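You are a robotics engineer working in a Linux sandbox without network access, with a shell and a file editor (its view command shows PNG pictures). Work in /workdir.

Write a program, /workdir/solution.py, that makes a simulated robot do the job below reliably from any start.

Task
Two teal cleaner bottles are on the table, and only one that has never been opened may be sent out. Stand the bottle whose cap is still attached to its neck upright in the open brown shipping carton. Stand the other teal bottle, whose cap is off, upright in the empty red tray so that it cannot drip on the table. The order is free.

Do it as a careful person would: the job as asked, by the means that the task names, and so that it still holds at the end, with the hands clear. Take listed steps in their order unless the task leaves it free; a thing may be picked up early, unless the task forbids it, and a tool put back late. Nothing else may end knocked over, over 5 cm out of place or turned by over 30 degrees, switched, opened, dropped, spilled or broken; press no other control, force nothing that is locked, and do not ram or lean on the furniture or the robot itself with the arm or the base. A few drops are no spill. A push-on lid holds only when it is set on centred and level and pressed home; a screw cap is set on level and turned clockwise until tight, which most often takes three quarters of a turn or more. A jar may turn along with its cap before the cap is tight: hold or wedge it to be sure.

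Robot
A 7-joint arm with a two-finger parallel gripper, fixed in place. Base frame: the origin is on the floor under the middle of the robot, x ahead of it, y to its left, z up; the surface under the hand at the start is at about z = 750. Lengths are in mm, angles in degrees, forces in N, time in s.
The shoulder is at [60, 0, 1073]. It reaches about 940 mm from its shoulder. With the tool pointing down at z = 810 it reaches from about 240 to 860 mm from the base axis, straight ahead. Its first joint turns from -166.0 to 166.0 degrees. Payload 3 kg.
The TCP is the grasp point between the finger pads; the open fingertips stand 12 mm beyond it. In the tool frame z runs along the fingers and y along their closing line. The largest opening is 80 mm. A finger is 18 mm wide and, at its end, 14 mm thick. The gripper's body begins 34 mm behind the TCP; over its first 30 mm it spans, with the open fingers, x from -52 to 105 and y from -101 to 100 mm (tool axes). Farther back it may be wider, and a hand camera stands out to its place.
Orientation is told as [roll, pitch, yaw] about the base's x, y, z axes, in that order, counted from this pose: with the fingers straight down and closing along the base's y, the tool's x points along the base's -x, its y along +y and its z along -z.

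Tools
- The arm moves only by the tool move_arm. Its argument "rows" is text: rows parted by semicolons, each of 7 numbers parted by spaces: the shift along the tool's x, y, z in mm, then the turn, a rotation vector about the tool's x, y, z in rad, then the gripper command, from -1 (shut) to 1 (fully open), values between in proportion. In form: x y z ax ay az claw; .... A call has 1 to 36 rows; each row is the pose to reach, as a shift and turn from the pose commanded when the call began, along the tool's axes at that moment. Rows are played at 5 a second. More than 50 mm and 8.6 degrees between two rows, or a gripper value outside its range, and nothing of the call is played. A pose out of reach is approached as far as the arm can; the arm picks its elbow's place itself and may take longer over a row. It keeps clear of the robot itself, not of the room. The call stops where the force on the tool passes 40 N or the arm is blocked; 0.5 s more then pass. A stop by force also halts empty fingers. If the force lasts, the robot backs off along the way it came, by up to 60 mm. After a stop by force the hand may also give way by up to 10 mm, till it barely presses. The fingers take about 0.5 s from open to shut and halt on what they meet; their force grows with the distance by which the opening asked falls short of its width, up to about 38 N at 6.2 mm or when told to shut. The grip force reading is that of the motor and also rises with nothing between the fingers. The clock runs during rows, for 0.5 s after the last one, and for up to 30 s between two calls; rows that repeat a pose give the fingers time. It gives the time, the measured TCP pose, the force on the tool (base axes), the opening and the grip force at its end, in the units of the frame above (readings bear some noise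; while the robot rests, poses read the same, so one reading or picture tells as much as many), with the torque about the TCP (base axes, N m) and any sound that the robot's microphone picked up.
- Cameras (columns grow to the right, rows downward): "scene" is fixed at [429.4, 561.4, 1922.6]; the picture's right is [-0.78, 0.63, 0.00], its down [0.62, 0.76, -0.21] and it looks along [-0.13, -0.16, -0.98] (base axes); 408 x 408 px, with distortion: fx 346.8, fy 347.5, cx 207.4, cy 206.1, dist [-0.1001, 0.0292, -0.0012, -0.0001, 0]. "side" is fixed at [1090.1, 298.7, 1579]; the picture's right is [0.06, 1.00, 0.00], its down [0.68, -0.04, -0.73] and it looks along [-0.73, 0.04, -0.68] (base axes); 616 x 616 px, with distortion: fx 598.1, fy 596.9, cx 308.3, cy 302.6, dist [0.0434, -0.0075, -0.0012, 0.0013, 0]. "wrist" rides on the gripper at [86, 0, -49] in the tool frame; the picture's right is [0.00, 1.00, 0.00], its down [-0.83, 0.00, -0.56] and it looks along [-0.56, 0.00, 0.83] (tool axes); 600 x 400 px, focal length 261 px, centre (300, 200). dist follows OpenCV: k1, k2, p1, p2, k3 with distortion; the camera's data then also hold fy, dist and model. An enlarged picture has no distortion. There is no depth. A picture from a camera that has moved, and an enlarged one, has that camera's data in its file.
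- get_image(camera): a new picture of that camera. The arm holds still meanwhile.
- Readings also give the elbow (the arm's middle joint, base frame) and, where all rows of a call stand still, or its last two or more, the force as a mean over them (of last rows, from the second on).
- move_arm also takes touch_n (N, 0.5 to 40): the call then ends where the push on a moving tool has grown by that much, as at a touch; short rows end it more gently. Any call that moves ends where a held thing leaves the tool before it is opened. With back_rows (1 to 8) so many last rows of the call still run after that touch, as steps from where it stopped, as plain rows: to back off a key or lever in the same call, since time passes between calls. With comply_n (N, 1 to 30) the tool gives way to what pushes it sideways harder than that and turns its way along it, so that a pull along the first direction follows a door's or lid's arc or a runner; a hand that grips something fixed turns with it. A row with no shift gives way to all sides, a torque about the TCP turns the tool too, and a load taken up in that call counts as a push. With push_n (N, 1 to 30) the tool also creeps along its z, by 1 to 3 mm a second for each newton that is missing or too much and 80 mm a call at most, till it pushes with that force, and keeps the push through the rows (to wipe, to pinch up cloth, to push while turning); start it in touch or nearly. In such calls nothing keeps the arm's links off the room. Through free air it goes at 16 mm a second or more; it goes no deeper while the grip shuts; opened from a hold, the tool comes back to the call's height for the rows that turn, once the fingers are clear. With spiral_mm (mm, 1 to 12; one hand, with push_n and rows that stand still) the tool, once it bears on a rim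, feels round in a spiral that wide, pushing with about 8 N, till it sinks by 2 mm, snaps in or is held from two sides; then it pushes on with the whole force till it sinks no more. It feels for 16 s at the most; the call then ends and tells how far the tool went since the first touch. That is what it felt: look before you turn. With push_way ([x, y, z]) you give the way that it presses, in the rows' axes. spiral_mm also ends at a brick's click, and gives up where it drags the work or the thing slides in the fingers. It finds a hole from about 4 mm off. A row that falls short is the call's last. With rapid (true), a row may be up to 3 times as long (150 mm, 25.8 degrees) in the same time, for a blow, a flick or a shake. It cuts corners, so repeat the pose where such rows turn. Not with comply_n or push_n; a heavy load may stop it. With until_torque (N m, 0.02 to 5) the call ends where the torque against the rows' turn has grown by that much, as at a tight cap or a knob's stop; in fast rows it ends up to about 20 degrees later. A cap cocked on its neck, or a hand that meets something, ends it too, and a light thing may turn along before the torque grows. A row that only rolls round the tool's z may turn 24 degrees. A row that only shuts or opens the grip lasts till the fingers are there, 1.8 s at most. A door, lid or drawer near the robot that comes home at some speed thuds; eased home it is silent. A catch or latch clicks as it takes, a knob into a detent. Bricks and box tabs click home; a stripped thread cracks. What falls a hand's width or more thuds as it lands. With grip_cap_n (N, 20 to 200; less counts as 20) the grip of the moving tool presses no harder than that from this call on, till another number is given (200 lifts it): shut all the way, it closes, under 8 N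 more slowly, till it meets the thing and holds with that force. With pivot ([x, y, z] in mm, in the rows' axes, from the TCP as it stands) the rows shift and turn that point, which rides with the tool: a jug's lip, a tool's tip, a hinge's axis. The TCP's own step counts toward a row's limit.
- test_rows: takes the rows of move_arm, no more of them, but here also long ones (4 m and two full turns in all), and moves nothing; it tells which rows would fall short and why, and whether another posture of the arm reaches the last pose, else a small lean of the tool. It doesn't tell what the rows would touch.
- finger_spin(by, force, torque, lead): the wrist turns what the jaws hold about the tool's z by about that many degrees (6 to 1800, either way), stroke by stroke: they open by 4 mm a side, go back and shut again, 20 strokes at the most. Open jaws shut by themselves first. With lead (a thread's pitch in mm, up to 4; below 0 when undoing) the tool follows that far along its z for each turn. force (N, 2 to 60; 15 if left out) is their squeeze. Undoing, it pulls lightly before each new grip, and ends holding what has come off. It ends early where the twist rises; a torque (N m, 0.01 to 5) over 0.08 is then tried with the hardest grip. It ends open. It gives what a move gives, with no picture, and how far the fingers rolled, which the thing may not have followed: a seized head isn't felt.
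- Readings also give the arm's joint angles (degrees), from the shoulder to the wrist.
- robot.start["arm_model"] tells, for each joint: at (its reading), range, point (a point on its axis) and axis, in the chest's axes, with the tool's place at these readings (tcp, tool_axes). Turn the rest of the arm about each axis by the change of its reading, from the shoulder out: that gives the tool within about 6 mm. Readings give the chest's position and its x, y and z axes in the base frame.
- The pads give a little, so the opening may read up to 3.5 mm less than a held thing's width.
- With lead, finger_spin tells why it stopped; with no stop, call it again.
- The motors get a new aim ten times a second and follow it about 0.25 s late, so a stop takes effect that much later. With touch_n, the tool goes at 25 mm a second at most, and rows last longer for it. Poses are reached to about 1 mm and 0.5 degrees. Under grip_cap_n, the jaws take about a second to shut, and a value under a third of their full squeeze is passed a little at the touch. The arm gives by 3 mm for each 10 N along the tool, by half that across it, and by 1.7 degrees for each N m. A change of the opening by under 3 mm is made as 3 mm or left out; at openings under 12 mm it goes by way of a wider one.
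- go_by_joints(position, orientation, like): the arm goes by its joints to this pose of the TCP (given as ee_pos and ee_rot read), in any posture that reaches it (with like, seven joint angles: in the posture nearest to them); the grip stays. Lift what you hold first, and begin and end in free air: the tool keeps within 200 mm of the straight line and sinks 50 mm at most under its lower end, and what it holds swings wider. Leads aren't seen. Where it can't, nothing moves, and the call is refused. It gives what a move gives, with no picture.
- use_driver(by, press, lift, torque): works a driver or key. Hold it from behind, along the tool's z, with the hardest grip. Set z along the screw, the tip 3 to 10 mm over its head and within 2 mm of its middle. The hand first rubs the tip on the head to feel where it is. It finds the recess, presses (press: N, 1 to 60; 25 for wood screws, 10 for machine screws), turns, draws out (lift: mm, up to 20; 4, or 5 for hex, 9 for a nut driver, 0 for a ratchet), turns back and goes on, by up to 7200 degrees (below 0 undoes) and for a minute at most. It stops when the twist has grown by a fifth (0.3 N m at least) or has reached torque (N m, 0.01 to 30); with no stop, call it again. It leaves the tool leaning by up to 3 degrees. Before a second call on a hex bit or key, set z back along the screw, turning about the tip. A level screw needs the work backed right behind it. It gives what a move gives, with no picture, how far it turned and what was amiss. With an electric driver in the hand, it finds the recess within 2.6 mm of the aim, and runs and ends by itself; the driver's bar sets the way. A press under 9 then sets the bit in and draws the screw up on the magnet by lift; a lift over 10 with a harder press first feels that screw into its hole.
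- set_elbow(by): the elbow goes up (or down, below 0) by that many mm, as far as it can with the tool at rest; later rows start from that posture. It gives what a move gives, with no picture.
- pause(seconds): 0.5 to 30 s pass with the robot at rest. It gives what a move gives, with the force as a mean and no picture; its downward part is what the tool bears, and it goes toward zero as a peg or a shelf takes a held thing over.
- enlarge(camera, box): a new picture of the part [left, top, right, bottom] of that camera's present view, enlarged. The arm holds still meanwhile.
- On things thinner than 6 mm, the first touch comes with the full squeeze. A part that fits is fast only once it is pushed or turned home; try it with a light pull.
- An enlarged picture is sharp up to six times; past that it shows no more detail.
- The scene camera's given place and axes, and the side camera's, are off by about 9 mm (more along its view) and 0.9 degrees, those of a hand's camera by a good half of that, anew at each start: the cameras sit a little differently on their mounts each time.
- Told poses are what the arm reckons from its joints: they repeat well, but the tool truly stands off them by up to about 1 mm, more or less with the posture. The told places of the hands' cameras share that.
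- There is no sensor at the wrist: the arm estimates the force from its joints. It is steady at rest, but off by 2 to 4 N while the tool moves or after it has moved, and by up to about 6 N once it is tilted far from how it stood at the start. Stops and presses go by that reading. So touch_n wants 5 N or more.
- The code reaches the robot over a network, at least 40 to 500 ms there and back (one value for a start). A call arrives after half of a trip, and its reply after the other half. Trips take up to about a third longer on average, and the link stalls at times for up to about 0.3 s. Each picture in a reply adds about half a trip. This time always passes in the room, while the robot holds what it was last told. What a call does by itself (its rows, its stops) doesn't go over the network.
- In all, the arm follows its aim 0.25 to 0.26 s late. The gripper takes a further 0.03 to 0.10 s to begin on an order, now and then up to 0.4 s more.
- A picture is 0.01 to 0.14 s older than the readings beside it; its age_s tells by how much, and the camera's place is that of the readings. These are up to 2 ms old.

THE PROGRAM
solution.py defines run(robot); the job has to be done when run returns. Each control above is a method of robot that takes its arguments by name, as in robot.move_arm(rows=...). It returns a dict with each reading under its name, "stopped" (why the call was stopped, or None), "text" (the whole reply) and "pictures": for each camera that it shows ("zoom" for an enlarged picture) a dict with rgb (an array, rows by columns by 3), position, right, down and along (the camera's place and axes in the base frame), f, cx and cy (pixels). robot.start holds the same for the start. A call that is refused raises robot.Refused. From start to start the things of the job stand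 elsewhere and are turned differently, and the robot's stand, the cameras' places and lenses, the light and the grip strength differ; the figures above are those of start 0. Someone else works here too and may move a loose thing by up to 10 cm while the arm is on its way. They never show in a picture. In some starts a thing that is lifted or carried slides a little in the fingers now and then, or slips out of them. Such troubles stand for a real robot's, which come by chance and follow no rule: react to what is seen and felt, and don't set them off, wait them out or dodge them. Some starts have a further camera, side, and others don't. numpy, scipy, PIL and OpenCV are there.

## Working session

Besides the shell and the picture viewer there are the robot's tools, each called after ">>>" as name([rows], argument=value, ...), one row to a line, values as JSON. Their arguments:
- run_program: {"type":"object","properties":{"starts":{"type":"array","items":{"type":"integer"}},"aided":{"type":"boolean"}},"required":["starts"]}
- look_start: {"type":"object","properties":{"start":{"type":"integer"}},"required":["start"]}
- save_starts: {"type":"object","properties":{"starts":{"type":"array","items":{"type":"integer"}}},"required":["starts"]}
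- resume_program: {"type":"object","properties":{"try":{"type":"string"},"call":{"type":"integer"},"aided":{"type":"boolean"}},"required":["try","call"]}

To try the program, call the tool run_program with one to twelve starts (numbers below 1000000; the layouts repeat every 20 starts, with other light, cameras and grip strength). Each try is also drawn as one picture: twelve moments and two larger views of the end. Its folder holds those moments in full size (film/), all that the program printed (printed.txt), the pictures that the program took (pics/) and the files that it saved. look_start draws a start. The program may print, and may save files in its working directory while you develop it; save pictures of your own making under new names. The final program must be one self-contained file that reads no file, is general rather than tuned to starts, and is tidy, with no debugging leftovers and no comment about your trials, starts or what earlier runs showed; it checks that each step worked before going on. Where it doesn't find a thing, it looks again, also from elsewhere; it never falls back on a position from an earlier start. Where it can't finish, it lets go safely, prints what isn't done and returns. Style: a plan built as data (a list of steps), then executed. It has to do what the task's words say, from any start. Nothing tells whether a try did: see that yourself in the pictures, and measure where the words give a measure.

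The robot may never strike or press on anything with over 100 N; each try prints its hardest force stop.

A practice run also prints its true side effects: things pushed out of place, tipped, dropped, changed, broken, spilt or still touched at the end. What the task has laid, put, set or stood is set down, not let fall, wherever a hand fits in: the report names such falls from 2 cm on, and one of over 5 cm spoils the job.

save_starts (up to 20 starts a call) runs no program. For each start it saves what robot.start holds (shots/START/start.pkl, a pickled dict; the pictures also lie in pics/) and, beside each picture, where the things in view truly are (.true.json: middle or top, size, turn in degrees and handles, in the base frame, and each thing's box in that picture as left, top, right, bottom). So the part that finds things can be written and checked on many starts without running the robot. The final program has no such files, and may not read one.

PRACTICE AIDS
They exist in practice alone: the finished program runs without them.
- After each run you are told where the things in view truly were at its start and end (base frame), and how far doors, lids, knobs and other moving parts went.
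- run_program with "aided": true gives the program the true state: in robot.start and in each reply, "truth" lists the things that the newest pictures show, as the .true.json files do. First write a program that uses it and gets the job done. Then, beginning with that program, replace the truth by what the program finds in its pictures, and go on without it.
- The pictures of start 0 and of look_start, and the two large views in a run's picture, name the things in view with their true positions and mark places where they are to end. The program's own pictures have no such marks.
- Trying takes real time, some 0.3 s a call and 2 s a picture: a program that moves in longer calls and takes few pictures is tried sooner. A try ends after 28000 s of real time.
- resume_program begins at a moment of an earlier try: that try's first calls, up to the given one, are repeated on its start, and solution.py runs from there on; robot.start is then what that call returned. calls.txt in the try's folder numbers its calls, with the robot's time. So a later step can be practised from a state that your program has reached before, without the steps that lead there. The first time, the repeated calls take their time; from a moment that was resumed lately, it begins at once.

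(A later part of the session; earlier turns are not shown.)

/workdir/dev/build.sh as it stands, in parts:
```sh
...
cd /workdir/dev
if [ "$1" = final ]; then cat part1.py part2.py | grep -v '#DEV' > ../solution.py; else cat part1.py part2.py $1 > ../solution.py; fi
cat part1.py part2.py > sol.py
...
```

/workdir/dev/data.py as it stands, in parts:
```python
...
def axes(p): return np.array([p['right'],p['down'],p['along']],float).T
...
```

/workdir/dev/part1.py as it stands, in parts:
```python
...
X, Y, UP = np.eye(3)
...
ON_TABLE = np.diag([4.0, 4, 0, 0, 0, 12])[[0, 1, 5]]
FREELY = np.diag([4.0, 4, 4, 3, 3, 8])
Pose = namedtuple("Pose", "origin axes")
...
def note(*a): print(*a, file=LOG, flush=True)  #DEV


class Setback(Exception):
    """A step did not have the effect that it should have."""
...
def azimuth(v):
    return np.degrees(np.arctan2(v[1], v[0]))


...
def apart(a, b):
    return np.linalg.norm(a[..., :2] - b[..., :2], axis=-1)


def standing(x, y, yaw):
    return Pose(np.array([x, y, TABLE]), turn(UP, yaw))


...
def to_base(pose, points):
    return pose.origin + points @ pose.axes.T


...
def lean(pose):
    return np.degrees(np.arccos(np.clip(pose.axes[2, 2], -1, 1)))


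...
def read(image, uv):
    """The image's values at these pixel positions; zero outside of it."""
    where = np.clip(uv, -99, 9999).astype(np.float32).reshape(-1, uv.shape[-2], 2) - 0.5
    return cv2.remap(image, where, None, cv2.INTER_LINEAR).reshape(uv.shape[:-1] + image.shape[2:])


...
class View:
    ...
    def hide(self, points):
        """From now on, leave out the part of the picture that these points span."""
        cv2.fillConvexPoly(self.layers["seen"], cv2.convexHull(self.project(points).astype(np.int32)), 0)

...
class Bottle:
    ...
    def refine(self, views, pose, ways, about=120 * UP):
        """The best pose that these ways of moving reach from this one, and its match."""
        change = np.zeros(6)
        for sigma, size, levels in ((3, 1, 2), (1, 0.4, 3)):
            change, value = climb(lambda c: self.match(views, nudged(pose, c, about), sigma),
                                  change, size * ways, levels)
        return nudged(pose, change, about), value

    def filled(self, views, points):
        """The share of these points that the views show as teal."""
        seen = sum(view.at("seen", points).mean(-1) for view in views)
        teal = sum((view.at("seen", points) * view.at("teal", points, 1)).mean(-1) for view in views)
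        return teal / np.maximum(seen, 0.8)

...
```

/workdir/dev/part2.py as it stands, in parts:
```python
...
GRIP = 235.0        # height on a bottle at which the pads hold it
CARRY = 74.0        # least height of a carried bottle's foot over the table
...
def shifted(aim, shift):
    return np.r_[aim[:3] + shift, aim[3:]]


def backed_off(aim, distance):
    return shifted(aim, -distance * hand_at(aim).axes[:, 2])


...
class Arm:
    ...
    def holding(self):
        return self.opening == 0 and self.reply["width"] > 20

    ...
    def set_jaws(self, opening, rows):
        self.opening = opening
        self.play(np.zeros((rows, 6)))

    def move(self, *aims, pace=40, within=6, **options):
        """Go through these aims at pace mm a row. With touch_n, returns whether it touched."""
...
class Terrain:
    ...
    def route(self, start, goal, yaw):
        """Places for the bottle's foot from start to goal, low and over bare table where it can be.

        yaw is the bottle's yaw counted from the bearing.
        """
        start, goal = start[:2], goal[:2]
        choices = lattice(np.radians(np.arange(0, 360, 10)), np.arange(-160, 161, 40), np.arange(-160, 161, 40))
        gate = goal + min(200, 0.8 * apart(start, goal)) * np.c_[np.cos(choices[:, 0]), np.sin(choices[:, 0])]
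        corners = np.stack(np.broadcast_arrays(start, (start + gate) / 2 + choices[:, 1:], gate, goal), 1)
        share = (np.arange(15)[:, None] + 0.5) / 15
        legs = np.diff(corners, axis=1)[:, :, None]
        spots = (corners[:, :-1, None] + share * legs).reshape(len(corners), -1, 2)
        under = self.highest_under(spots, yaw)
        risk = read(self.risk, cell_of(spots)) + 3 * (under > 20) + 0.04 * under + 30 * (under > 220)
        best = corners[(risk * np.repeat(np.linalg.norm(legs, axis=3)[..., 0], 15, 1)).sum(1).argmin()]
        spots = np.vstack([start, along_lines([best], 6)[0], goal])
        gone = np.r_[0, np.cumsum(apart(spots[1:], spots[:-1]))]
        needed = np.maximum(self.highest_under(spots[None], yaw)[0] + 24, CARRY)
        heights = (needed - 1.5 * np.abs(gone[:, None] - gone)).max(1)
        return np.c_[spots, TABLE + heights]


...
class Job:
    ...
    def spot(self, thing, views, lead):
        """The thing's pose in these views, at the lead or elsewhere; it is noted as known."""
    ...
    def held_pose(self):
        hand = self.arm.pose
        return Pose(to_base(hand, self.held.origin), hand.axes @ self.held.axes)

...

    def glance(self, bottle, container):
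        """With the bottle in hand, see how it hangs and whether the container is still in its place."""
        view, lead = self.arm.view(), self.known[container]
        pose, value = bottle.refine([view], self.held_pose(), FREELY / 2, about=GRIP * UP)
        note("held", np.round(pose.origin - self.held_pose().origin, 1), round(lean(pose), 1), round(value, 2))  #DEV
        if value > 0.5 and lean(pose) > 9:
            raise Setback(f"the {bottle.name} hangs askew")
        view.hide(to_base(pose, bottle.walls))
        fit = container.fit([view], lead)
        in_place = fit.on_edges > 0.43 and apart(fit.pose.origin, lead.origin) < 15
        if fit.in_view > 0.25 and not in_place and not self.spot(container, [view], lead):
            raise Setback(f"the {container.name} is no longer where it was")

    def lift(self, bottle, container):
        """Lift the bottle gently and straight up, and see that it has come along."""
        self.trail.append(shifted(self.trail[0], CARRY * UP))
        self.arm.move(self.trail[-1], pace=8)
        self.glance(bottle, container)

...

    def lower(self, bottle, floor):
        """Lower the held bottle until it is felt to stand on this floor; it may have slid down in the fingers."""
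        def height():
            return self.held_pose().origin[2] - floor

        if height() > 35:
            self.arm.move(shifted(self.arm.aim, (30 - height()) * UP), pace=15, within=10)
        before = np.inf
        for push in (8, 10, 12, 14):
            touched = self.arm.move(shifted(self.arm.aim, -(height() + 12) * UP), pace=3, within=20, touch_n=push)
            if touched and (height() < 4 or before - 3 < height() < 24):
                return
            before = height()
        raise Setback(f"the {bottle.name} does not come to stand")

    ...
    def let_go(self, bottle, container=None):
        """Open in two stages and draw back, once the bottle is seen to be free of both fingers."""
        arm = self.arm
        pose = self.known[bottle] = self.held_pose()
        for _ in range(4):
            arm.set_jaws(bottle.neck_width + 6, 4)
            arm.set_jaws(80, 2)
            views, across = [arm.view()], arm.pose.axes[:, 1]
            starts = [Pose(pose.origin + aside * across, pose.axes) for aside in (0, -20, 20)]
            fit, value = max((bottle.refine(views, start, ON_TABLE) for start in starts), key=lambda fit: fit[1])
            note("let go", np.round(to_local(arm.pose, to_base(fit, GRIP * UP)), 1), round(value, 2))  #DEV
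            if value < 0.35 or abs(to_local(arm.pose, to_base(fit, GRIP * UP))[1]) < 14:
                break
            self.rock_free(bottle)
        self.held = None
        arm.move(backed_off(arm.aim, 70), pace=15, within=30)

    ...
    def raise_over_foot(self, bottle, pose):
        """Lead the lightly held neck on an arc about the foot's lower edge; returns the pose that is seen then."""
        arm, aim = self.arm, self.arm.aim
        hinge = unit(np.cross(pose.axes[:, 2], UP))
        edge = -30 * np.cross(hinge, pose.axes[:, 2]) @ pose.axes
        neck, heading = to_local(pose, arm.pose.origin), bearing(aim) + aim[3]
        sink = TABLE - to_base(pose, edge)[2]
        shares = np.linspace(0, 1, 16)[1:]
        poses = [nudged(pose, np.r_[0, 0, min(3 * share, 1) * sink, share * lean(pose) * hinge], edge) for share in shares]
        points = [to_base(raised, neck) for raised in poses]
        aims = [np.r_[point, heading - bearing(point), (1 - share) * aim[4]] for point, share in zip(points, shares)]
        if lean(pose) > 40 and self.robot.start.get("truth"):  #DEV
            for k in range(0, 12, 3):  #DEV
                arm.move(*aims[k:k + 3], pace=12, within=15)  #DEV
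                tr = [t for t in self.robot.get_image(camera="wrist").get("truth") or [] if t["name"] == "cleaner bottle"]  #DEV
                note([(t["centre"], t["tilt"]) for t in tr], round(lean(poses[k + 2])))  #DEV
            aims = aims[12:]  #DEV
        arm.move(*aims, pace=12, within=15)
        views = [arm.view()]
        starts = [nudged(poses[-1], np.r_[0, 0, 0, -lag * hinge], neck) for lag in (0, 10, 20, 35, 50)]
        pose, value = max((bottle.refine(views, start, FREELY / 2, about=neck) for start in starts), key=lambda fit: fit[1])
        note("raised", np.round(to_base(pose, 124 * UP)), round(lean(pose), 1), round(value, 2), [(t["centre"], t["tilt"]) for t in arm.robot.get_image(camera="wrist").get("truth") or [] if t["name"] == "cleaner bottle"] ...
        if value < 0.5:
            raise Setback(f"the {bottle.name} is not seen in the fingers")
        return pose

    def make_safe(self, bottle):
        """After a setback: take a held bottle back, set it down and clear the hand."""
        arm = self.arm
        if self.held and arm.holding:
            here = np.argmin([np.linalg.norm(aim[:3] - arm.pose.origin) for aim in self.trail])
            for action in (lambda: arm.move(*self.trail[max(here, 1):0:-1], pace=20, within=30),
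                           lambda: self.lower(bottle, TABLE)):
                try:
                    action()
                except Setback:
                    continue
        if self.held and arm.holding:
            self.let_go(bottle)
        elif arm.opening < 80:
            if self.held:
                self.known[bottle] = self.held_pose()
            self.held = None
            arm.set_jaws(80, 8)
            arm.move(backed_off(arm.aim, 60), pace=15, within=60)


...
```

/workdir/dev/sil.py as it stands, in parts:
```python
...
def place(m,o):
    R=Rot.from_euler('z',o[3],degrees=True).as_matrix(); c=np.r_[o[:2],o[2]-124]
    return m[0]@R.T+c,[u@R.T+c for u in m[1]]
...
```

```bash
cd /workdir/dev; python3 - <<'E'
s=open('part2.py').read()
a=s.index("    def glance(self"); b=s.index("    def lower(self")
s=s[:a]+'''    def glance(self, bottle, container):
        """With the bottle in hand, see how it hangs and whether the container is still in its place."""
        view, lead, held = self.arm.view(), self.known[container], self.held_pose()
        starts = [Pose(held.origin - slide * UP, held.axes) for slide in (0, 11, 22)]
        pose, value = bottle.best_fit([view], starts, FREELY / 2, about=GRIP * UP)
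        note("held", np.round(pose.origin - held.origin, 1), round(lean(pose), 1), round(value, 2))  #DEV
        if value > 0.5 and lean(pose) > 9:
            raise Setback(f"the {bottle.name} hangs askew")
        if value > 0.85 and held.origin[2] - pose.origin[2] > 13 and apart(held.origin, lead.origin) > 15:
            raise Setback(f"the {bottle.name} has slid in the fingers")
        view.hide(to_base(pose, bottle.walls))
        fit = container.fit([view], lead)
        in_place = fit.on_edges > 0.43 and apart(fit.pose.origin, lead.origin) < 15
        if fit.in_view > 0.25 and not in_place and not self.spot(container, [view], lead):
            raise Setback(f"the {container.name} is no longer where it was")

'''+s[s.index("    def lift(self"):]
s=s.replace("before - 3 < height() < 24","before - 3 < height() < 32").replace('''        if height() > 35:
            self.arm.move(shifted(self.arm.aim, (30 - height()) * UP), pace=15, within=10)''','''        if height() > 40:
            self.arm.move(shifted(self.arm.aim, (35 - height()) * UP), pace=15, within=10)''')
s=s.replace("[0] + 24, CARRY)","[0] + 29, CARRY)")
s=s.replace('self.reply["width"] > 20','self.reply["width"] > 28')
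s=s.replace('''            fit, value = max((bottle.refine(views, start, ON_TABLE) for start in starts), key=lambda fit: fit[1])
''','''            fit, value = bottle.best_fit(views, starts, ON_TABLE)
''')
s=s.replace('''        pose, value = max((bottle.refine(views, start, FREELY / 2, about=neck) for start in starts), key=lambda fit: fit[1])
''','''        pose, value = bottle.best_fit(views, starts, FREELY / 2, about=neck)
''')
s=s.replace('''        pose = self.known[bottle] = self.held_pose()
        for _ in range(4):''','''        held = self.held_pose()
        pose = self.known[bottle] = standing(*held.origin[:2], azimuth(held.axes[:, 0]))
        for _ in range(4):''')
s=s.replace('''            if self.held:
                self.known[bottle] = self.held_pose()
            self.held = None
            arm.set_jaws(80, 8)
            arm.move(backed_off(arm.aim, 60), pace=15, within=60)''','''            if self.held:
                self.known[bottle] = self.held_pose()
            self.held = None
            arm.set_jaws(min(arm.reply["width"] + 16, 80), 6)
            arm.move(backed_off(arm.aim, 60), pace=15, within=60)
            arm.set_jaws(80, 2)''')
open('part2.py','w').write(s)
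s=open('part1.py').read()
s=s.replace('''    def filled(self, views, points):''','''    def best_fit(self, views, starts, ways, about=120 * UP):
        return max((self.refine(views, start, ways, about) for start in starts), key=lambda fit: fit[1])

    def filled(self, views, points):''')
open('part1.py','w').write(s)
E
sed -n 30,45p ../runs/013_start19/calls.txt; cat exp7.py | head -60; ls ../runs/017_start19; tail -20 ../runs/017_start19/printed.txt | cut -c1-200
```

```text
30 46.6 s move_arm
31 48.5 s move_arm
32 50.1 s move_arm
33 51.6 s move_arm
34 54.2 s move_arm
35 54.6 s get_image
36 56.8 s move_arm
37 57.1 s get_image
38 58.5 s move_arm
39 58.9 s get_image
40 60.5 s move_arm
41 61.0 s get_image
42 62.4 s move_arm
43 64.2 s move_arm
44 66.1 s move_arm
45 67.7 s move_arm
def job(a,robot):
    o=things(robot.start['truth'])
    p=a.pose()[0]
    a.go([p[0],p[1],1150],tag='rise')
    name='capped'; home=o[name][:2].copy()
    def st(tag):
        nonlocal o
        tr=a.pic('wrist',tag); a.log[-1]['pic']=None
        bs=[t for t in tr if t['name']=='cleaner bottle']
        b=min(bs,key=lambda t:np.hypot(*(np.array(t['centre'][:2])-o[name][:2])))
        new=np.r_[b['centre'],b['yaw'],b['tilt']]; d=a.pose()[1].T@(new-o[name])[:3]; o[name]=new
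        return '%s(%d,%d,t%d)'%(tag,d[0],d[1],new[4]) if np.abs(d[:2]).max()>2 or new[4]>0 else tag
    n=0; line=[]
    for gz in (985,)*12:
        if o[name][4]>8: break
        tw=wrap(o[name][3]-bearing(o[name]),-170); tw=tw-180 if tw>10 else tw
        xy=o[name][:2].copy()
        a.go(np.r_[xy,1060],tw,0)
        a.go(np.r_[xy,gz],step=20); a.grip(-1,n=3); w=a.last['width']; t0=a.last['time_s']
        for q in (np.r_[xy,gz+60],np.r_[home,gz+25]):
            if a.last['width']>20: a.go(q,step=20)
        if a.last['width']>20:
            a.go(np.r_[home,gz-5],step=3,touch_n=8)
        if a.last['width']>20:
            slid=a.pose()[0][2]-gz
            if slid<4:
                out=['.']; a.grip((a.last["width"]+5)/40-1,n=4); a.grip(1,n=1)
            else:
                out=['\nv%d w %.1f>%.1f slid %.0f'%(n%3,w,a.last['width'],slid),st('touch')]; w=a.last['width']
                if n%3==2:
                    a.go(np.r_[home,gz-5],step=3,touch_n=25); out.append(st('push%.0f'%(a.pose()[0][2]-gz)))
                a.grip((w+5)/40-1,n=4); out.append(st('stage'))
                if n%3==0:
                    a.go(np.r_[home,gz-2],step=3,touch_n=12); out.append(st('down%.0f'%(a.pose()[0][2]-gz)))
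                if n%3==1:
                    a.grip((w+14)/40-1,n=3); out.append(st('wider')); robot.enlarge(camera='wrist',box=[200,250,400,400])
                    a.go(np.r_[home,gz-2],step=3,touch_n=12); out.append(st('down%.0f'%(a.pose()[0][2]-gz)))
                a.grip(1,n=1); out.append(st('open')); n+=1
        else:
            out=['LOST']; robot.pause(seconds=2); a.grip(1,n=1)
        p=a.pose()[0]
        a.go(np.r_[p[:2],1070]); s=st('up'); out.append(s if out[0]!='.' else '')
        if o[name][4]>0: robot.pause(seconds=2); out.append(st('rest'))
        line+=out
    print(' '.join(line))
calls.txt
film
film.png
log.pkl
log.txt
pics
printed.txt
solution.py
c [372. 431. 993.] 79.8 [0.2, 0.6, 0.8] cap in hand [-1. 21.  3.] [366.0, 411.0, 874.0] 165.0 0 
  open [372. 431. 994.] 80.1 [1.5, -0.4, -0.3] cap in hand [-1. 21.  4.] [367.0, 413.0, 874.0] 165.0 1 
p [373. 432. 993.] 47.9 [-0.3, -0.3, 29.0] cap in hand [-0.  5.  3.] [371.0, 429.0, 874.0] 165.0 0 
  open [372. 429. 993.] 80.1 [0.7, -0.3, 0.9] cap in hand [-1. 21.  3.] [365.0, 409.0, 874.0] 165.0 0 
shut [372. 429. 993.] 38.5 [-0.3, -0.2, 1.3] cap in hand [-1. -0.  3.] [370.0, 429.0, 874.0] 165.0 0 
pushed [371. 430. 993.] 38.5 [-4.6, -3.2, 29.4] cap in hand [-1.  0.  3.] [370.0, 430.0, 874.0] 165.0 0 
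g [372. 431. 993.] 48.3 [-0.3, -0.3, 1.4] cap in hand [-0.  5.  3.] [370.0, 429.0, 874.0] 165.0 1 
  open [372. 430. 993.] 80.1 [0.0, -0.8, 1.4] cap in hand [-0. 20.  3.] [366.0, 411.0, 874.0] 165.0 1 
s [372. 430. 993.] 47.9 [-0.1, 2.3, 13.0] cap in hand [-1.  5.  3.] [370.0, 426.0, 874.0] 165.0 0 
  open [373. 430. 994.] 80.1 [2.2, 2.6, 1.0] cap in hand [-0. 21.  3.] [368.0, 413.0, 874.0] 165.0 1 
x [373. 432. 968.] 48.6 [0.9, 0.9, 12.9] cap in hand [  0.   4. -21.] [372.0, 428.0, 874.0] 165.0 0 
  open [373. 430. 980.] 79.8 [0.2, 0.9, 1.9] cap in hand [ -2.  -1. -10.] [371.0, 432.0, 874.0] 166.0 0 
FREE by x
```

```bash
cd /workdir/dev; cat build.sh; wc -l part1.py part2.py; cat part1.py
```

```text
#!/bin/bash
cd /workdir/dev
if [ "$1" = final ]; then cat part1.py part2.py | grep -v '#DEV' > ../solution.py; else cat part1.py part2.py $1 > ../solution.py; fi
cat part1.py part2.py > sol.py
python3 -c "import ast;ast.parse(open('../solution.py').read())"
  467 part1.py
  552 part2.py
 1019 total
"""Stand the capped teal bottle in the brown carton and the open one in the red tray.

The things are found by fitting their shapes to pictures of the hand camera, whose mount is
first measured on the finger pads. Each bottle is taken by its neck, carried low, set down by
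touch and checked. Lengths are in mm, angles in degrees, all in the robot's base frame.
"""
from collections import namedtuple

import cv2
import numpy as np
from scipy.spatial.transform import Rotation

TABLE = 750.0
SHOULDER = np.array([60.0, 0.0, 1073.0])
X, Y, UP = np.eye(3)
CELL = 6.0
GRID = np.dstack(np.meshgrid(np.arange(-600, 1100, CELL), np.arange(-1050, 1050, CELL)))
IN_REACH = np.abs(np.linalg.norm(GRID - SHOULDER[:2], axis=2) - 640) < 340

ON_TABLE = np.diag([4.0, 4, 0, 0, 0, 12])[[0, 1, 5]]
FREELY = np.diag([4.0, 4, 4, 3, 3, 8])

Pose = namedtuple("Pose", "origin axes")
Fit = namedtuple("Fit", "pose in_view on_edges in_colour")
LOG = open("log.txt", "w")  #DEV
def note(*a): print(*a, file=LOG, flush=True)  #DEV


class Setback(Exception):
    """A step did not have the effect that it should have."""


class Fallen(Setback):
    """A bottle was found lying or leaning."""


# ---------------------------------------------------------------- geometry

def turn(axis, degrees):
    return Rotation.from_rotvec(np.radians(degrees) * np.asarray(axis, float)).as_matrix()


def unit(v):
    return v / (np.linalg.norm(v, axis=-1, keepdims=True) + 1e-9)


def ramp(x, zero, one):
    return np.clip((x - zero) / (one - zero), 0, 1)


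def azimuth(v):
    return np.degrees(np.arctan2(v[1], v[0]))


def bearing(point):
    return azimuth(point[:2] - SHOULDER[:2])


def radius(point):
    return np.linalg.norm(point[:2] - SHOULDER[:2])


def polar(r, angle, z):
    return np.r_[SHOULDER[:2] + r * turn(UP, angle)[:2, 0], z]


def apart(a, b):
    return np.linalg.norm(a[..., :2] - b[..., :2], axis=-1)


def standing(x, y, yaw):
    return Pose(np.array([x, y, TABLE]), turn(UP, yaw))


def tipped(heading, angle):
    """The pose of a bottle that has tipped this far over its broad side, with its shoulder over the origin."""
    axes = turn(UP, heading - 90) @ turn(X, -angle)
    return Pose(np.r_[-180 * axes[:2, 2], TABLE + 30 * np.sin(np.radians(angle))], axes)


def to_base(pose, points):
    return pose.origin + points @ pose.axes.T


def to_local(pose, points):
    return (points - pose.origin) @ pose.axes


def lean(pose):
    return np.degrees(np.arccos(np.clip(pose.axes[2, 2], -1, 1)))


def nudged(pose, change, about):
    """The pose turned about one of its own points by change[3:], then shifted by change[:3]."""
    axes = turn(change[3:], 1) @ pose.axes
    return Pose(to_base(pose, about) + change[:3] - axes @ about, axes)


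def along_lines(polylines, spacing):
    """Evenly spaced points on these polylines, and the direction of the line at each."""
    points, tangents = [], []
    for corners in map(np.array, polylines):
        for a, b in zip(corners[:-1], corners[1:]):
            n = max(2, int(np.linalg.norm(b - a) / spacing))
            points.append(a + np.outer(np.arange(n) + 0.5, b - a) / n)
            tangents.append(np.tile(unit(b - a), (n, 1)))
    return np.vstack(points), np.vstack(tangents)


def lattice(*ranges):
    return np.stack(np.meshgrid(*ranges, indexing="ij"), -1).reshape(-1, len(ranges)).astype(float)


def climb(score, x, steps, levels):
    """Pattern search for the highest score; each row of steps is one way to vary x."""
    x, steps = np.array(x, float), np.array(steps, float)
    steps = np.diag(steps) if steps.ndim == 1 else steps
    best = score(x)
    for _ in range(levels):
        for _ in range(15):
            before = x
            for step in steps:
                for trial in (x + step, x - step):
                    value = score(trial)
                    if value > best:
                        x, best = trial, value
                        break
            if x is before:
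                break
            value = score(2 * x - before)
            if value > best:
                x, best = 2 * x - before, value
        steps = steps / 2
    return x, best


# ---------------------------------------------------------------- pictures

def blur(image, sigma):
    return cv2.GaussianBlur(image, (0, 0), sigma)


def read(image, uv):
    """The image's values at these pixel positions; zero outside of it."""
    where = np.clip(uv, -99, 9999).astype(np.float32).reshape(-1, uv.shape[-2], 2) - 0.5
    return cv2.remap(image, where, None, cv2.INTER_LINEAR).reshape(uv.shape[:-1] + image.shape[2:])


def doubled(way):
    """Code for the direction of a line, to be multiplied with an edge map."""
    x, y = way[..., 0], way[..., 1]
    return np.stack([y * y - x * x, -2 * x * y], -1)


def edge_map(rgb):
    """Strength and direction of the edges, evened out for the local contrast."""
    dx, dy = (cv2.Sobel(rgb, cv2.CV_32F, *order, scale=1 / 8) for order in ((1, 0), (0, 1)))
    xx, yy, xy = (dx * dx).sum(2), (dy * dy).sum(2), (dx * dy).sum(2)
    size = np.sqrt(xx + yy) + 1e-3
    return np.dstack([xx - yy, 2 * xy]) / (size * (2 * blur(size, 3) + 5))[..., None]


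class View:
    """One picture with its camera, split into layers of colours and edges."""

    def __init__(self, picture, on_hand, mount=np.zeros(4)):
        self.picture = picture
        rgb = blur(picture["rgb"].astype(np.float32), 0.6)
        r, g, b = cv2.split(rgb)
        hue, saturation, value = cv2.split(cv2.cvtColor(rgb, cv2.COLOR_RGB2HSV))
        hue = (hue + 90) % 360 - 90
        cyan = np.minimum(g, b) - r - 0.8 * np.maximum(b - g, 0) - 0.35 * np.maximum(g - b, 0)
        seen = np.pad(np.ones_like(value[4:-4, 4:-4]), 4)
        if on_hand:
            seen[260:, :230] = seen[260:, -230:] = 0
        self.layers = {
            "rgb": rgb,
            "value": value,
            "seen": seen,
            "edges": edge_map(rgb),
            "teal": ramp(cyan / (g + 12), 0.12, 0.32),
            "red": ramp(hue, -2, 4) * ramp(hue, 21, 15) * ramp(saturation, 0.45, 0.6),
            "brown": ramp(hue, 13, 19) * ramp(hue, 44, 36) * ramp(saturation, 0.2, 0.33),
            "bare": ramp(saturation, 0.32, 0.22) * ramp(value, 40, 70),
        }
        self.remount(mount)

    def remount(self, mount):
        """Correct the camera's told place by a shift in its own axes and a roll."""
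        told = np.array([self.picture[key] for key in ("right", "down", "along")], float).T
        self.camera = Pose(self.picture["position"] + told @ mount[:3], told @ turn(UP, mount[3]))

    def project(self, points):
        lens = self.picture
        local = to_local(self.camera, points)
        depth = np.maximum(local[..., 2], 1)
        x, y = local[..., 0] / depth, local[..., 1] / depth
        if "dist" in lens:
            k1, k2, p1, p2, k3 = lens["dist"]
            rr = np.minimum(x * x + y * y, 1)
            k = 1 + rr * (k1 + rr * (k2 + rr * k3))
            x, y = (x * k + 2 * p1 * x * y + p2 * (rr + 2 * x * x),
                    y * k + 2 * p2 * x * y + p1 * (rr + 2 * y * y))
        return np.stack([lens["f"] * x + lens["cx"], lens.get("fy", lens["f"]) * y + lens["cy"]], -1)

    def layer(self, name, sigma=0):
        if not sigma:
            return self.layers[name]
        if (name, sigma) not in self.layers:
            self.layers[name, sigma] = blur(self.layers[name], sigma)
        return self.layers[name, sigma]

    def at(self, name, points, sigma=0):
        return read(self.layer(name, sigma), self.project(points))

    def hide(self, points):
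        """From now on, leave out the part of the picture that these points span."""
        cv2.fillConvexPoly(self.layers["seen"], cv2.convexHull(self.project(points).astype(np.int32)), 0)

    def unhidden(self, points):
        return self.at("seen", points) * (1 - self.at("teal", points))

    def edges_along(self, points, tangents, sigma):
        uv = self.project(points)
        way = unit(self.project(points + tangents) - uv)
        return (read(self.layer("edges", sigma), uv) * doubled(way)).sum(-1)


def from_above(views, name, z):
    """Map of a layer on the level plane at z: the mean over the views that show each cell."""
    points = np.dstack([GRID, np.full(GRID.shape[:2], z)])
    total, count = 0, 0
    for view in views:
        seen = view.at("seen", points)[..., None]
        found = edge_map(view.at("rgb", points)) if name == "edges" else view.at(name, points)[..., None]
        total, count = total + seen * found, count + seen
    return np.squeeze(total / np.maximum(count, 1))


def cell_of(points):
    return (points[..., :2] - GRID[0, 0]) / CELL + 0.5


def correlate(image, offsets, weights):
    """For each cell of a map, the weighted mean of its values at these offsets (mm)."""
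    cells = np.round(offsets[:, :2] / CELL).astype(int)
    half = np.abs(cells).max()
    kernel = np.zeros((2 * half + 1, 2 * half + 1), np.float32)
    np.add.at(kernel, (cells[:, 1] + half, cells[:, 0] + half), weights / len(cells))
    return cv2.filter2D(image, -1, kernel, borderType=cv2.BORDER_CONSTANT)


def measure_mount(views, hand):
    """How the hand camera sits, from the outline of the open jaws' black pads.

    hand is the hand's pose in the last view. Returns the mount and the contrast along the outline.
    """
    pad = [(9.1, 42, 8), (9.1, 49.5, 8), (10, 49, -7), (-8.6, 48.8, -7), (-8.6, 43, -7)]
    points, tangents = along_lines([pad, [(x, -y, z) for x, y, z in pad[::-1]]], 1.5)
    points, tangents = to_base(hand, points), tangents @ hand.axes.T
    shade = np.mean([np.log((np.minimum(view.layer("value"), 130) + 20) / 150) for view in views], 0)
    view = views[-1]

    def contrast(image, shifted, gap):
        uv = view.project(shifted)
        out = unit(view.project(shifted + tangents) - uv)[..., ::-1] * [gap, -gap]
        return (read(image, uv + out) - read(image, uv - out)).mean(-1)

    def score(mount):
        view.remount(mount)
        return contrast(shade, points, 2)

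    view.remount(np.zeros(4))
    shifts = lattice(np.arange(-21, 22, 1.5), np.arange(-21, 22, 1.5), np.arange(-30, 31, 2))
    coarse = contrast(blur(shade, 2), points - (shifts @ view.camera.axes.T)[:, None], 4)
    shade = blur(shade, 1)
    return climb(score, np.r_[shifts[coarse.argmax()], 0], [1, 1, 1, 0.3], 4)


# ---------------------------------------------------------------- the things

class Container:
    """An open box of one colour, known by its half length and width, its height and its flaps."""

    def __init__(self, name, colour, length, width, height, flap=None):
        self.name, self.colour, self.height = name, colour, height
        self.inside = np.array([length - 5, width - 5])
        corners = np.array([(1, 1), (-1, 1), (-1, -1), (1, -1), (1, 1)]) * [length, width]
        edges = [np.c_[corners, np.full(5, height)]]
        self.level_edges = {height: along_lines(edges, CELL)}
        walls = [np.c_[corners, np.full(5, z)] for z in np.linspace(10, height, 4)]
        for side in (1, -1) if flap else ():
            hinge = np.array([(-length, side * width, height), (length, side * width, height)])
            out = np.array([0, side * flap[0], flap[1]])
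            edges.append([hinge[0], hinge[0] + out, hinge[1] + out, hinge[1]])
            walls += [hinge + share * out for share in (0.25, 0.5, 0.75, 1)]
        if flap:
            self.level_edges[height + flap[1]] = along_lines([edge[1:3] for edge in edges[1:]], CELL)
        self.edges = along_lines(edges, 8)
        self.walls = along_lines(walls, 10)[0]
        self.opening = lattice(np.linspace(-1, 1, 11), np.linspace(-1, 1, 7), [1]) * np.r_[self.inside - 6, height]

    def search(self, views):
        """The likeliest pose anywhere in reach."""
        colour = from_above(views, self.colour, TABLE + self.height)
        maps = {z: cv2.split(blur(from_above(views, "edges", TABLE + z), 1)) for z in self.level_edges}
        found = []
        for yaw in range(0, 180, 4):
            back = turn(UP, -yaw)
            score = 0
            for z, (points, tangents) in self.level_edges.items():
                for image, weights in zip(maps[z], doubled(tangents @ back).T):
                    score = score + correlate(image, points @ back, weights)
            score = (score + 0.2) * correlate(colour, self.opening @ back, 1.0) * IN_REACH
            found.append((score.max(), *GRID.reshape(-1, 2)[score.argmax()], yaw))
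        return standing(*max(found)[1:]) if max(found)[0] > 0.1 else None

    def fit(self, views, lead):
        """The best pose near the lead, with the shares of it that are in view, on edges and in colour."""
        def score(x, sigma):
            trial = standing(*x)
            points, tangents = to_base(trial, self.edges[0]), self.edges[1] @ trial.axes.T
            return sum(weight @ view.edges_along(points, tangents, sigma) for weight, view in zip(free, views))

        free = [view.unhidden(to_base(lead, self.edges[0])) for view in views]
        x = np.r_[lead.origin[:2], azimuth(lead.axes[:, 0])]
        x, _ = climb(lambda x: score(x, 2.5), x, [3, 3, 1.5], 1)
        x, total = climb(lambda x: score(x, 1), x, [1.5, 1.5, 0.8], 2)
        opening = to_base(standing(*x), self.opening)
        shown = [view.unhidden(opening) for view in views]
        coloured = sum(weight @ view.at(self.colour, opening) for weight, view in zip(shown, views))
        note(self.name, np.round(x), np.round((np.max(free, 0).mean(), total / (np.sum(free) + 1), coloured / (np.sum(shown) + 1)), 2))  #DEV
        return Fit(standing(*x), np.max(free, 0).mean(), total / (np.sum(free) + 1), coloured / (np.sum(shown) + 1))

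    def confirm(self, views, lead):
        """The best pose near the lead, or None if the views don't bear it out."""
        fit = self.fit(views, lead)
        return fit.pose if fit.in_view > 0.5 and fit.on_edges > 0.43 and fit.in_colour > 0.7 else None

    def room(self, pose, points):
        """The least level distance from these points to the walls; negative if one is outside."""
        return (self.inside - np.abs(to_local(pose, points)[..., :2])).min()


class Bottle:
    """A bottle made of rings: height, the two half widths, and how square the ring is."""

    BODY = [(0, 47, 28, 2.6), (10, 49.5, 30.2, 2.6), (45, 49.5, 30.2, 2.6), (80, 49.5, 30.2, 2.6),
            (115, 49.5, 30.2, 2.6), (150, 49.5, 30.2, 2.6), (161, 48.8, 29.9, 2.6), (172, 46, 28.6, 2.5),
            (185, 38, 25.4, 2.4), (200, 28.6, 22.3, 2.2), (212, 23, 20, 2), (224, 18.3, 18, 2)]

    def __init__(self, name, capped, top_rings):
        self.name, self.capped = name, capped
        z, a, b, n = np.array(self.BODY + [(z, r, r, 2) for z, r in top_rings]).T[..., None]
        angles = np.radians(np.arange(0, 360, 10))
        c, s = np.cos(angles), np.sin(angles)
        scale = (np.abs(c) ** n + np.abs(s) ** n) ** (-1 / n)
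        self.rings = np.dstack([a * scale * c, b * scale * s, z + 0 * angles])
        self.around = (np.roll(self.rings, -1, 1) - np.roll(self.rings, 1, 1)) / 2
        self.normals = unit(np.cross(self.around, np.gradient(self.rings, axis=0)))
        self.top, self.neck_width = z[-1, 0], 2 * a[-2, 0]
        self.walls = np.vstack([self.rings[:, ::2].reshape(-1, 3), self.rings[-1, ::2] + (251 - self.top) * UP])
        self.core = (self.rings[4::2, ::6] * [0.55, 0.8, 1]).reshape(-1, 3)

    def outline(self, eye):
        """Points where lines of sight from the eye graze the surface, with their normals."""
        both = np.dstack([self.rings, self.normals])
        facing = ((eye - self.rings) * self.normals).sum(2)
        found = []
        for a, b, p, q in ((facing, np.roll(facing, 1, 1), both, np.roll(both, 1, 1)),
                           (facing[1:], facing[:-1], both[1:], both[:-1])):
            cut = a * b < 0
            found.append(p[cut] + (q[cut] - p[cut]) * (a[cut] / (a[cut] - b[cut]))[:, None])
        return np.hsplit(np.vstack(found), 2)

    def match(self, views, pose, sigma):
        """How well the outline and the top rim lie on teal-backed edges."""
        total, count = 0, 0
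        for view in views:
            points, normals = self.outline(to_local(pose, view.camera.origin))
            uv = view.project(to_base(pose, points))
            out = unit(view.project(to_base(pose, points + normals)) - uv)
            teal, gap = view.layer("teal", sigma), (2 + sigma) * out
            step = read(teal, uv - gap) - read(teal, uv + gap)
            edge = -(read(view.layer("edges", sigma), uv) * doubled(out)).sum(1)
            rim = view.edges_along(to_base(pose, self.rings[-1]), unit(self.around[-1]) @ pose.axes.T, sigma)
            total += (edge + 0.5 * step).mean() + rim.mean()
            count += read(view.layer("seen"), uv).mean()
        return total / max(count, 1)

    def refine(self, views, pose, ways, about=120 * UP):
        """The best pose that these ways of moving reach from this one, and its match."""
        change = np.zeros(6)
        for sigma, size, levels in ((3, 1, 2), (1, 0.4, 3)):
            change, value = climb(lambda c: self.match(views, nudged(pose, c, about), sigma),
                                  change, size * ways, levels)
        return nudged(pose, change, about), value

    def best_fit(self, views, starts, ways, about=120 * UP):
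        return max((self.refine(views, start, ways, about) for start in starts), key=lambda fit: fit[1])

    def filled(self, views, points):
        """The share of these points that the views show as teal."""
        seen = sum(view.at("seen", points).mean(-1) for view in views)
        teal = sum((view.at("seen", points) * view.at("teal", points, 1)).mean(-1) for view in views)
        return teal / np.maximum(seen, 0.8)

    def mouth_shade(self, views, pose):
        """Brightness of the top over that of the shoulder: an open mouth is dark."""
        top = to_base(pose, self.rings[-1] * [0.6, 0.6, 1])
        shoulder = to_base(pose, self.rings[9])
        ratios = [np.median(view.at("value", top)) / (np.percentile(view.at("value", shoulder), 70) + 1)
                  for view in views if view.at("seen", top).min() > 0.5]
        return np.median(ratios) if ratios else np.nan

    def is_it(self, views, pose, value):
        """Whether this fit is good, and the top is what this bottle's top should be."""
        shade = self.mouth_shade(views, pose)
        note(self.name, np.round(pose.origin, 1), round(azimuth(pose.axes[:, 0])), round(lean(pose), 1), "match %.2f shade %.2f" % (value, shade))  #DEV
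        return value > 0.78 and (shade > 0.62 if self.capped else shade < 0.7)

    def search(self, views):
        """Where this bottle stands upright in the views, or None."""
        spots = GRID[IN_REACH & (from_above(views, "teal", TABLE + 190) > 0.3)][:30000]
        if not len(spots):
            return None
        fill = self.filled(views, np.c_[spots, np.full(len(spots), TABLE)][:, None] + self.core)
        fits = []
        while len(fits) < 10 and fill.max() > 0.55:
            spot = spots[fill.argmax()]
            fill[apart(spots, spot) < 18] = 0
            rough = [climb(lambda x: self.match(views, standing(*x), 4), [*spot, yaw], [6, 6, 20], 1)
                     for yaw in (0, 60, 120)]
            fits.append(self.refine(views, standing(*max(rough, key=lambda fit: fit[1])[0]), ON_TABLE))
            fill[apart(spots, fits[-1][0].origin) < 30] = 0
        fits.sort(key=lambda fit: -fit[1])
        return next((pose for pose, value in fits if self.is_it(views, pose, value)), None)

    def search_fallen(self, views):
        """Where a bottle like this one lies or leans in the views, or None."""
        teal = np.maximum(from_above(views, "teal", TABLE + 50), from_above(views, "teal", TABLE + 150))
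        spots = GRID[::2, ::2][(teal > 0.2)[::2, ::2]][:10000]
        if not len(spots):
            return None
        shifts, leads = np.c_[spots, np.zeros(len(spots))], []
        unlabelled = (self.rings[[1, 6, 8, 9, 10, -2], ::6] * [0.8, 0.8, 1]).reshape(-1, 3)
        for heading, angle in lattice(np.arange(0, 360, 12), [30, 50, 70, 88]):
            pose = tipped(heading, angle)
            fill = self.filled(views, shifts[:, None] + to_base(pose, unlabelled))
            for shift in shifts[np.argsort(-fill)[:3]]:
                leads.append(Pose(pose.origin + shift, pose.axes))
        leads.sort(key=lambda lead: -self.match(views, lead, 4))
        fits = [self.refine(views, lead, FREELY) for lead in leads[:8]]
        for pose, value in fits: note("fallen?", np.round(to_base(pose, 124 * UP)), round(lean(pose)), round(azimuth(pose.axes[:, 2])), round(value, 2))  #DEV
        pose, value = max(fits, key=lambda fit: fit[1] * (lean(fit[0]) > 8))
        return pose if value > 0.78 and lean(pose) > 8 else None

    def confirm(self, views, pose):
        """The best upright pose near this one, or None if the views don't bear it out."""
        pose, value = self.refine(views, standing(*pose.origin[:2], azimuth(pose.axes[:, 0])), ON_TABLE)
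        return pose if self.is_it(views, pose, value) else None


CARTON = Container("brown carton", "brown", 119, 89, 100, flap=(38, 81))
TRAY = Container("red tray", "red", 130, 75, 50)
CAPPED = Bottle("capped bottle", True, [(228, 17.5), (229, 19.2), (236, 19.2), (243, 19.2), (250, 19.1), (252, 18.3)])
OPEN = Bottle("open bottle", False, [(230, 17), (235, 16.9)])
```

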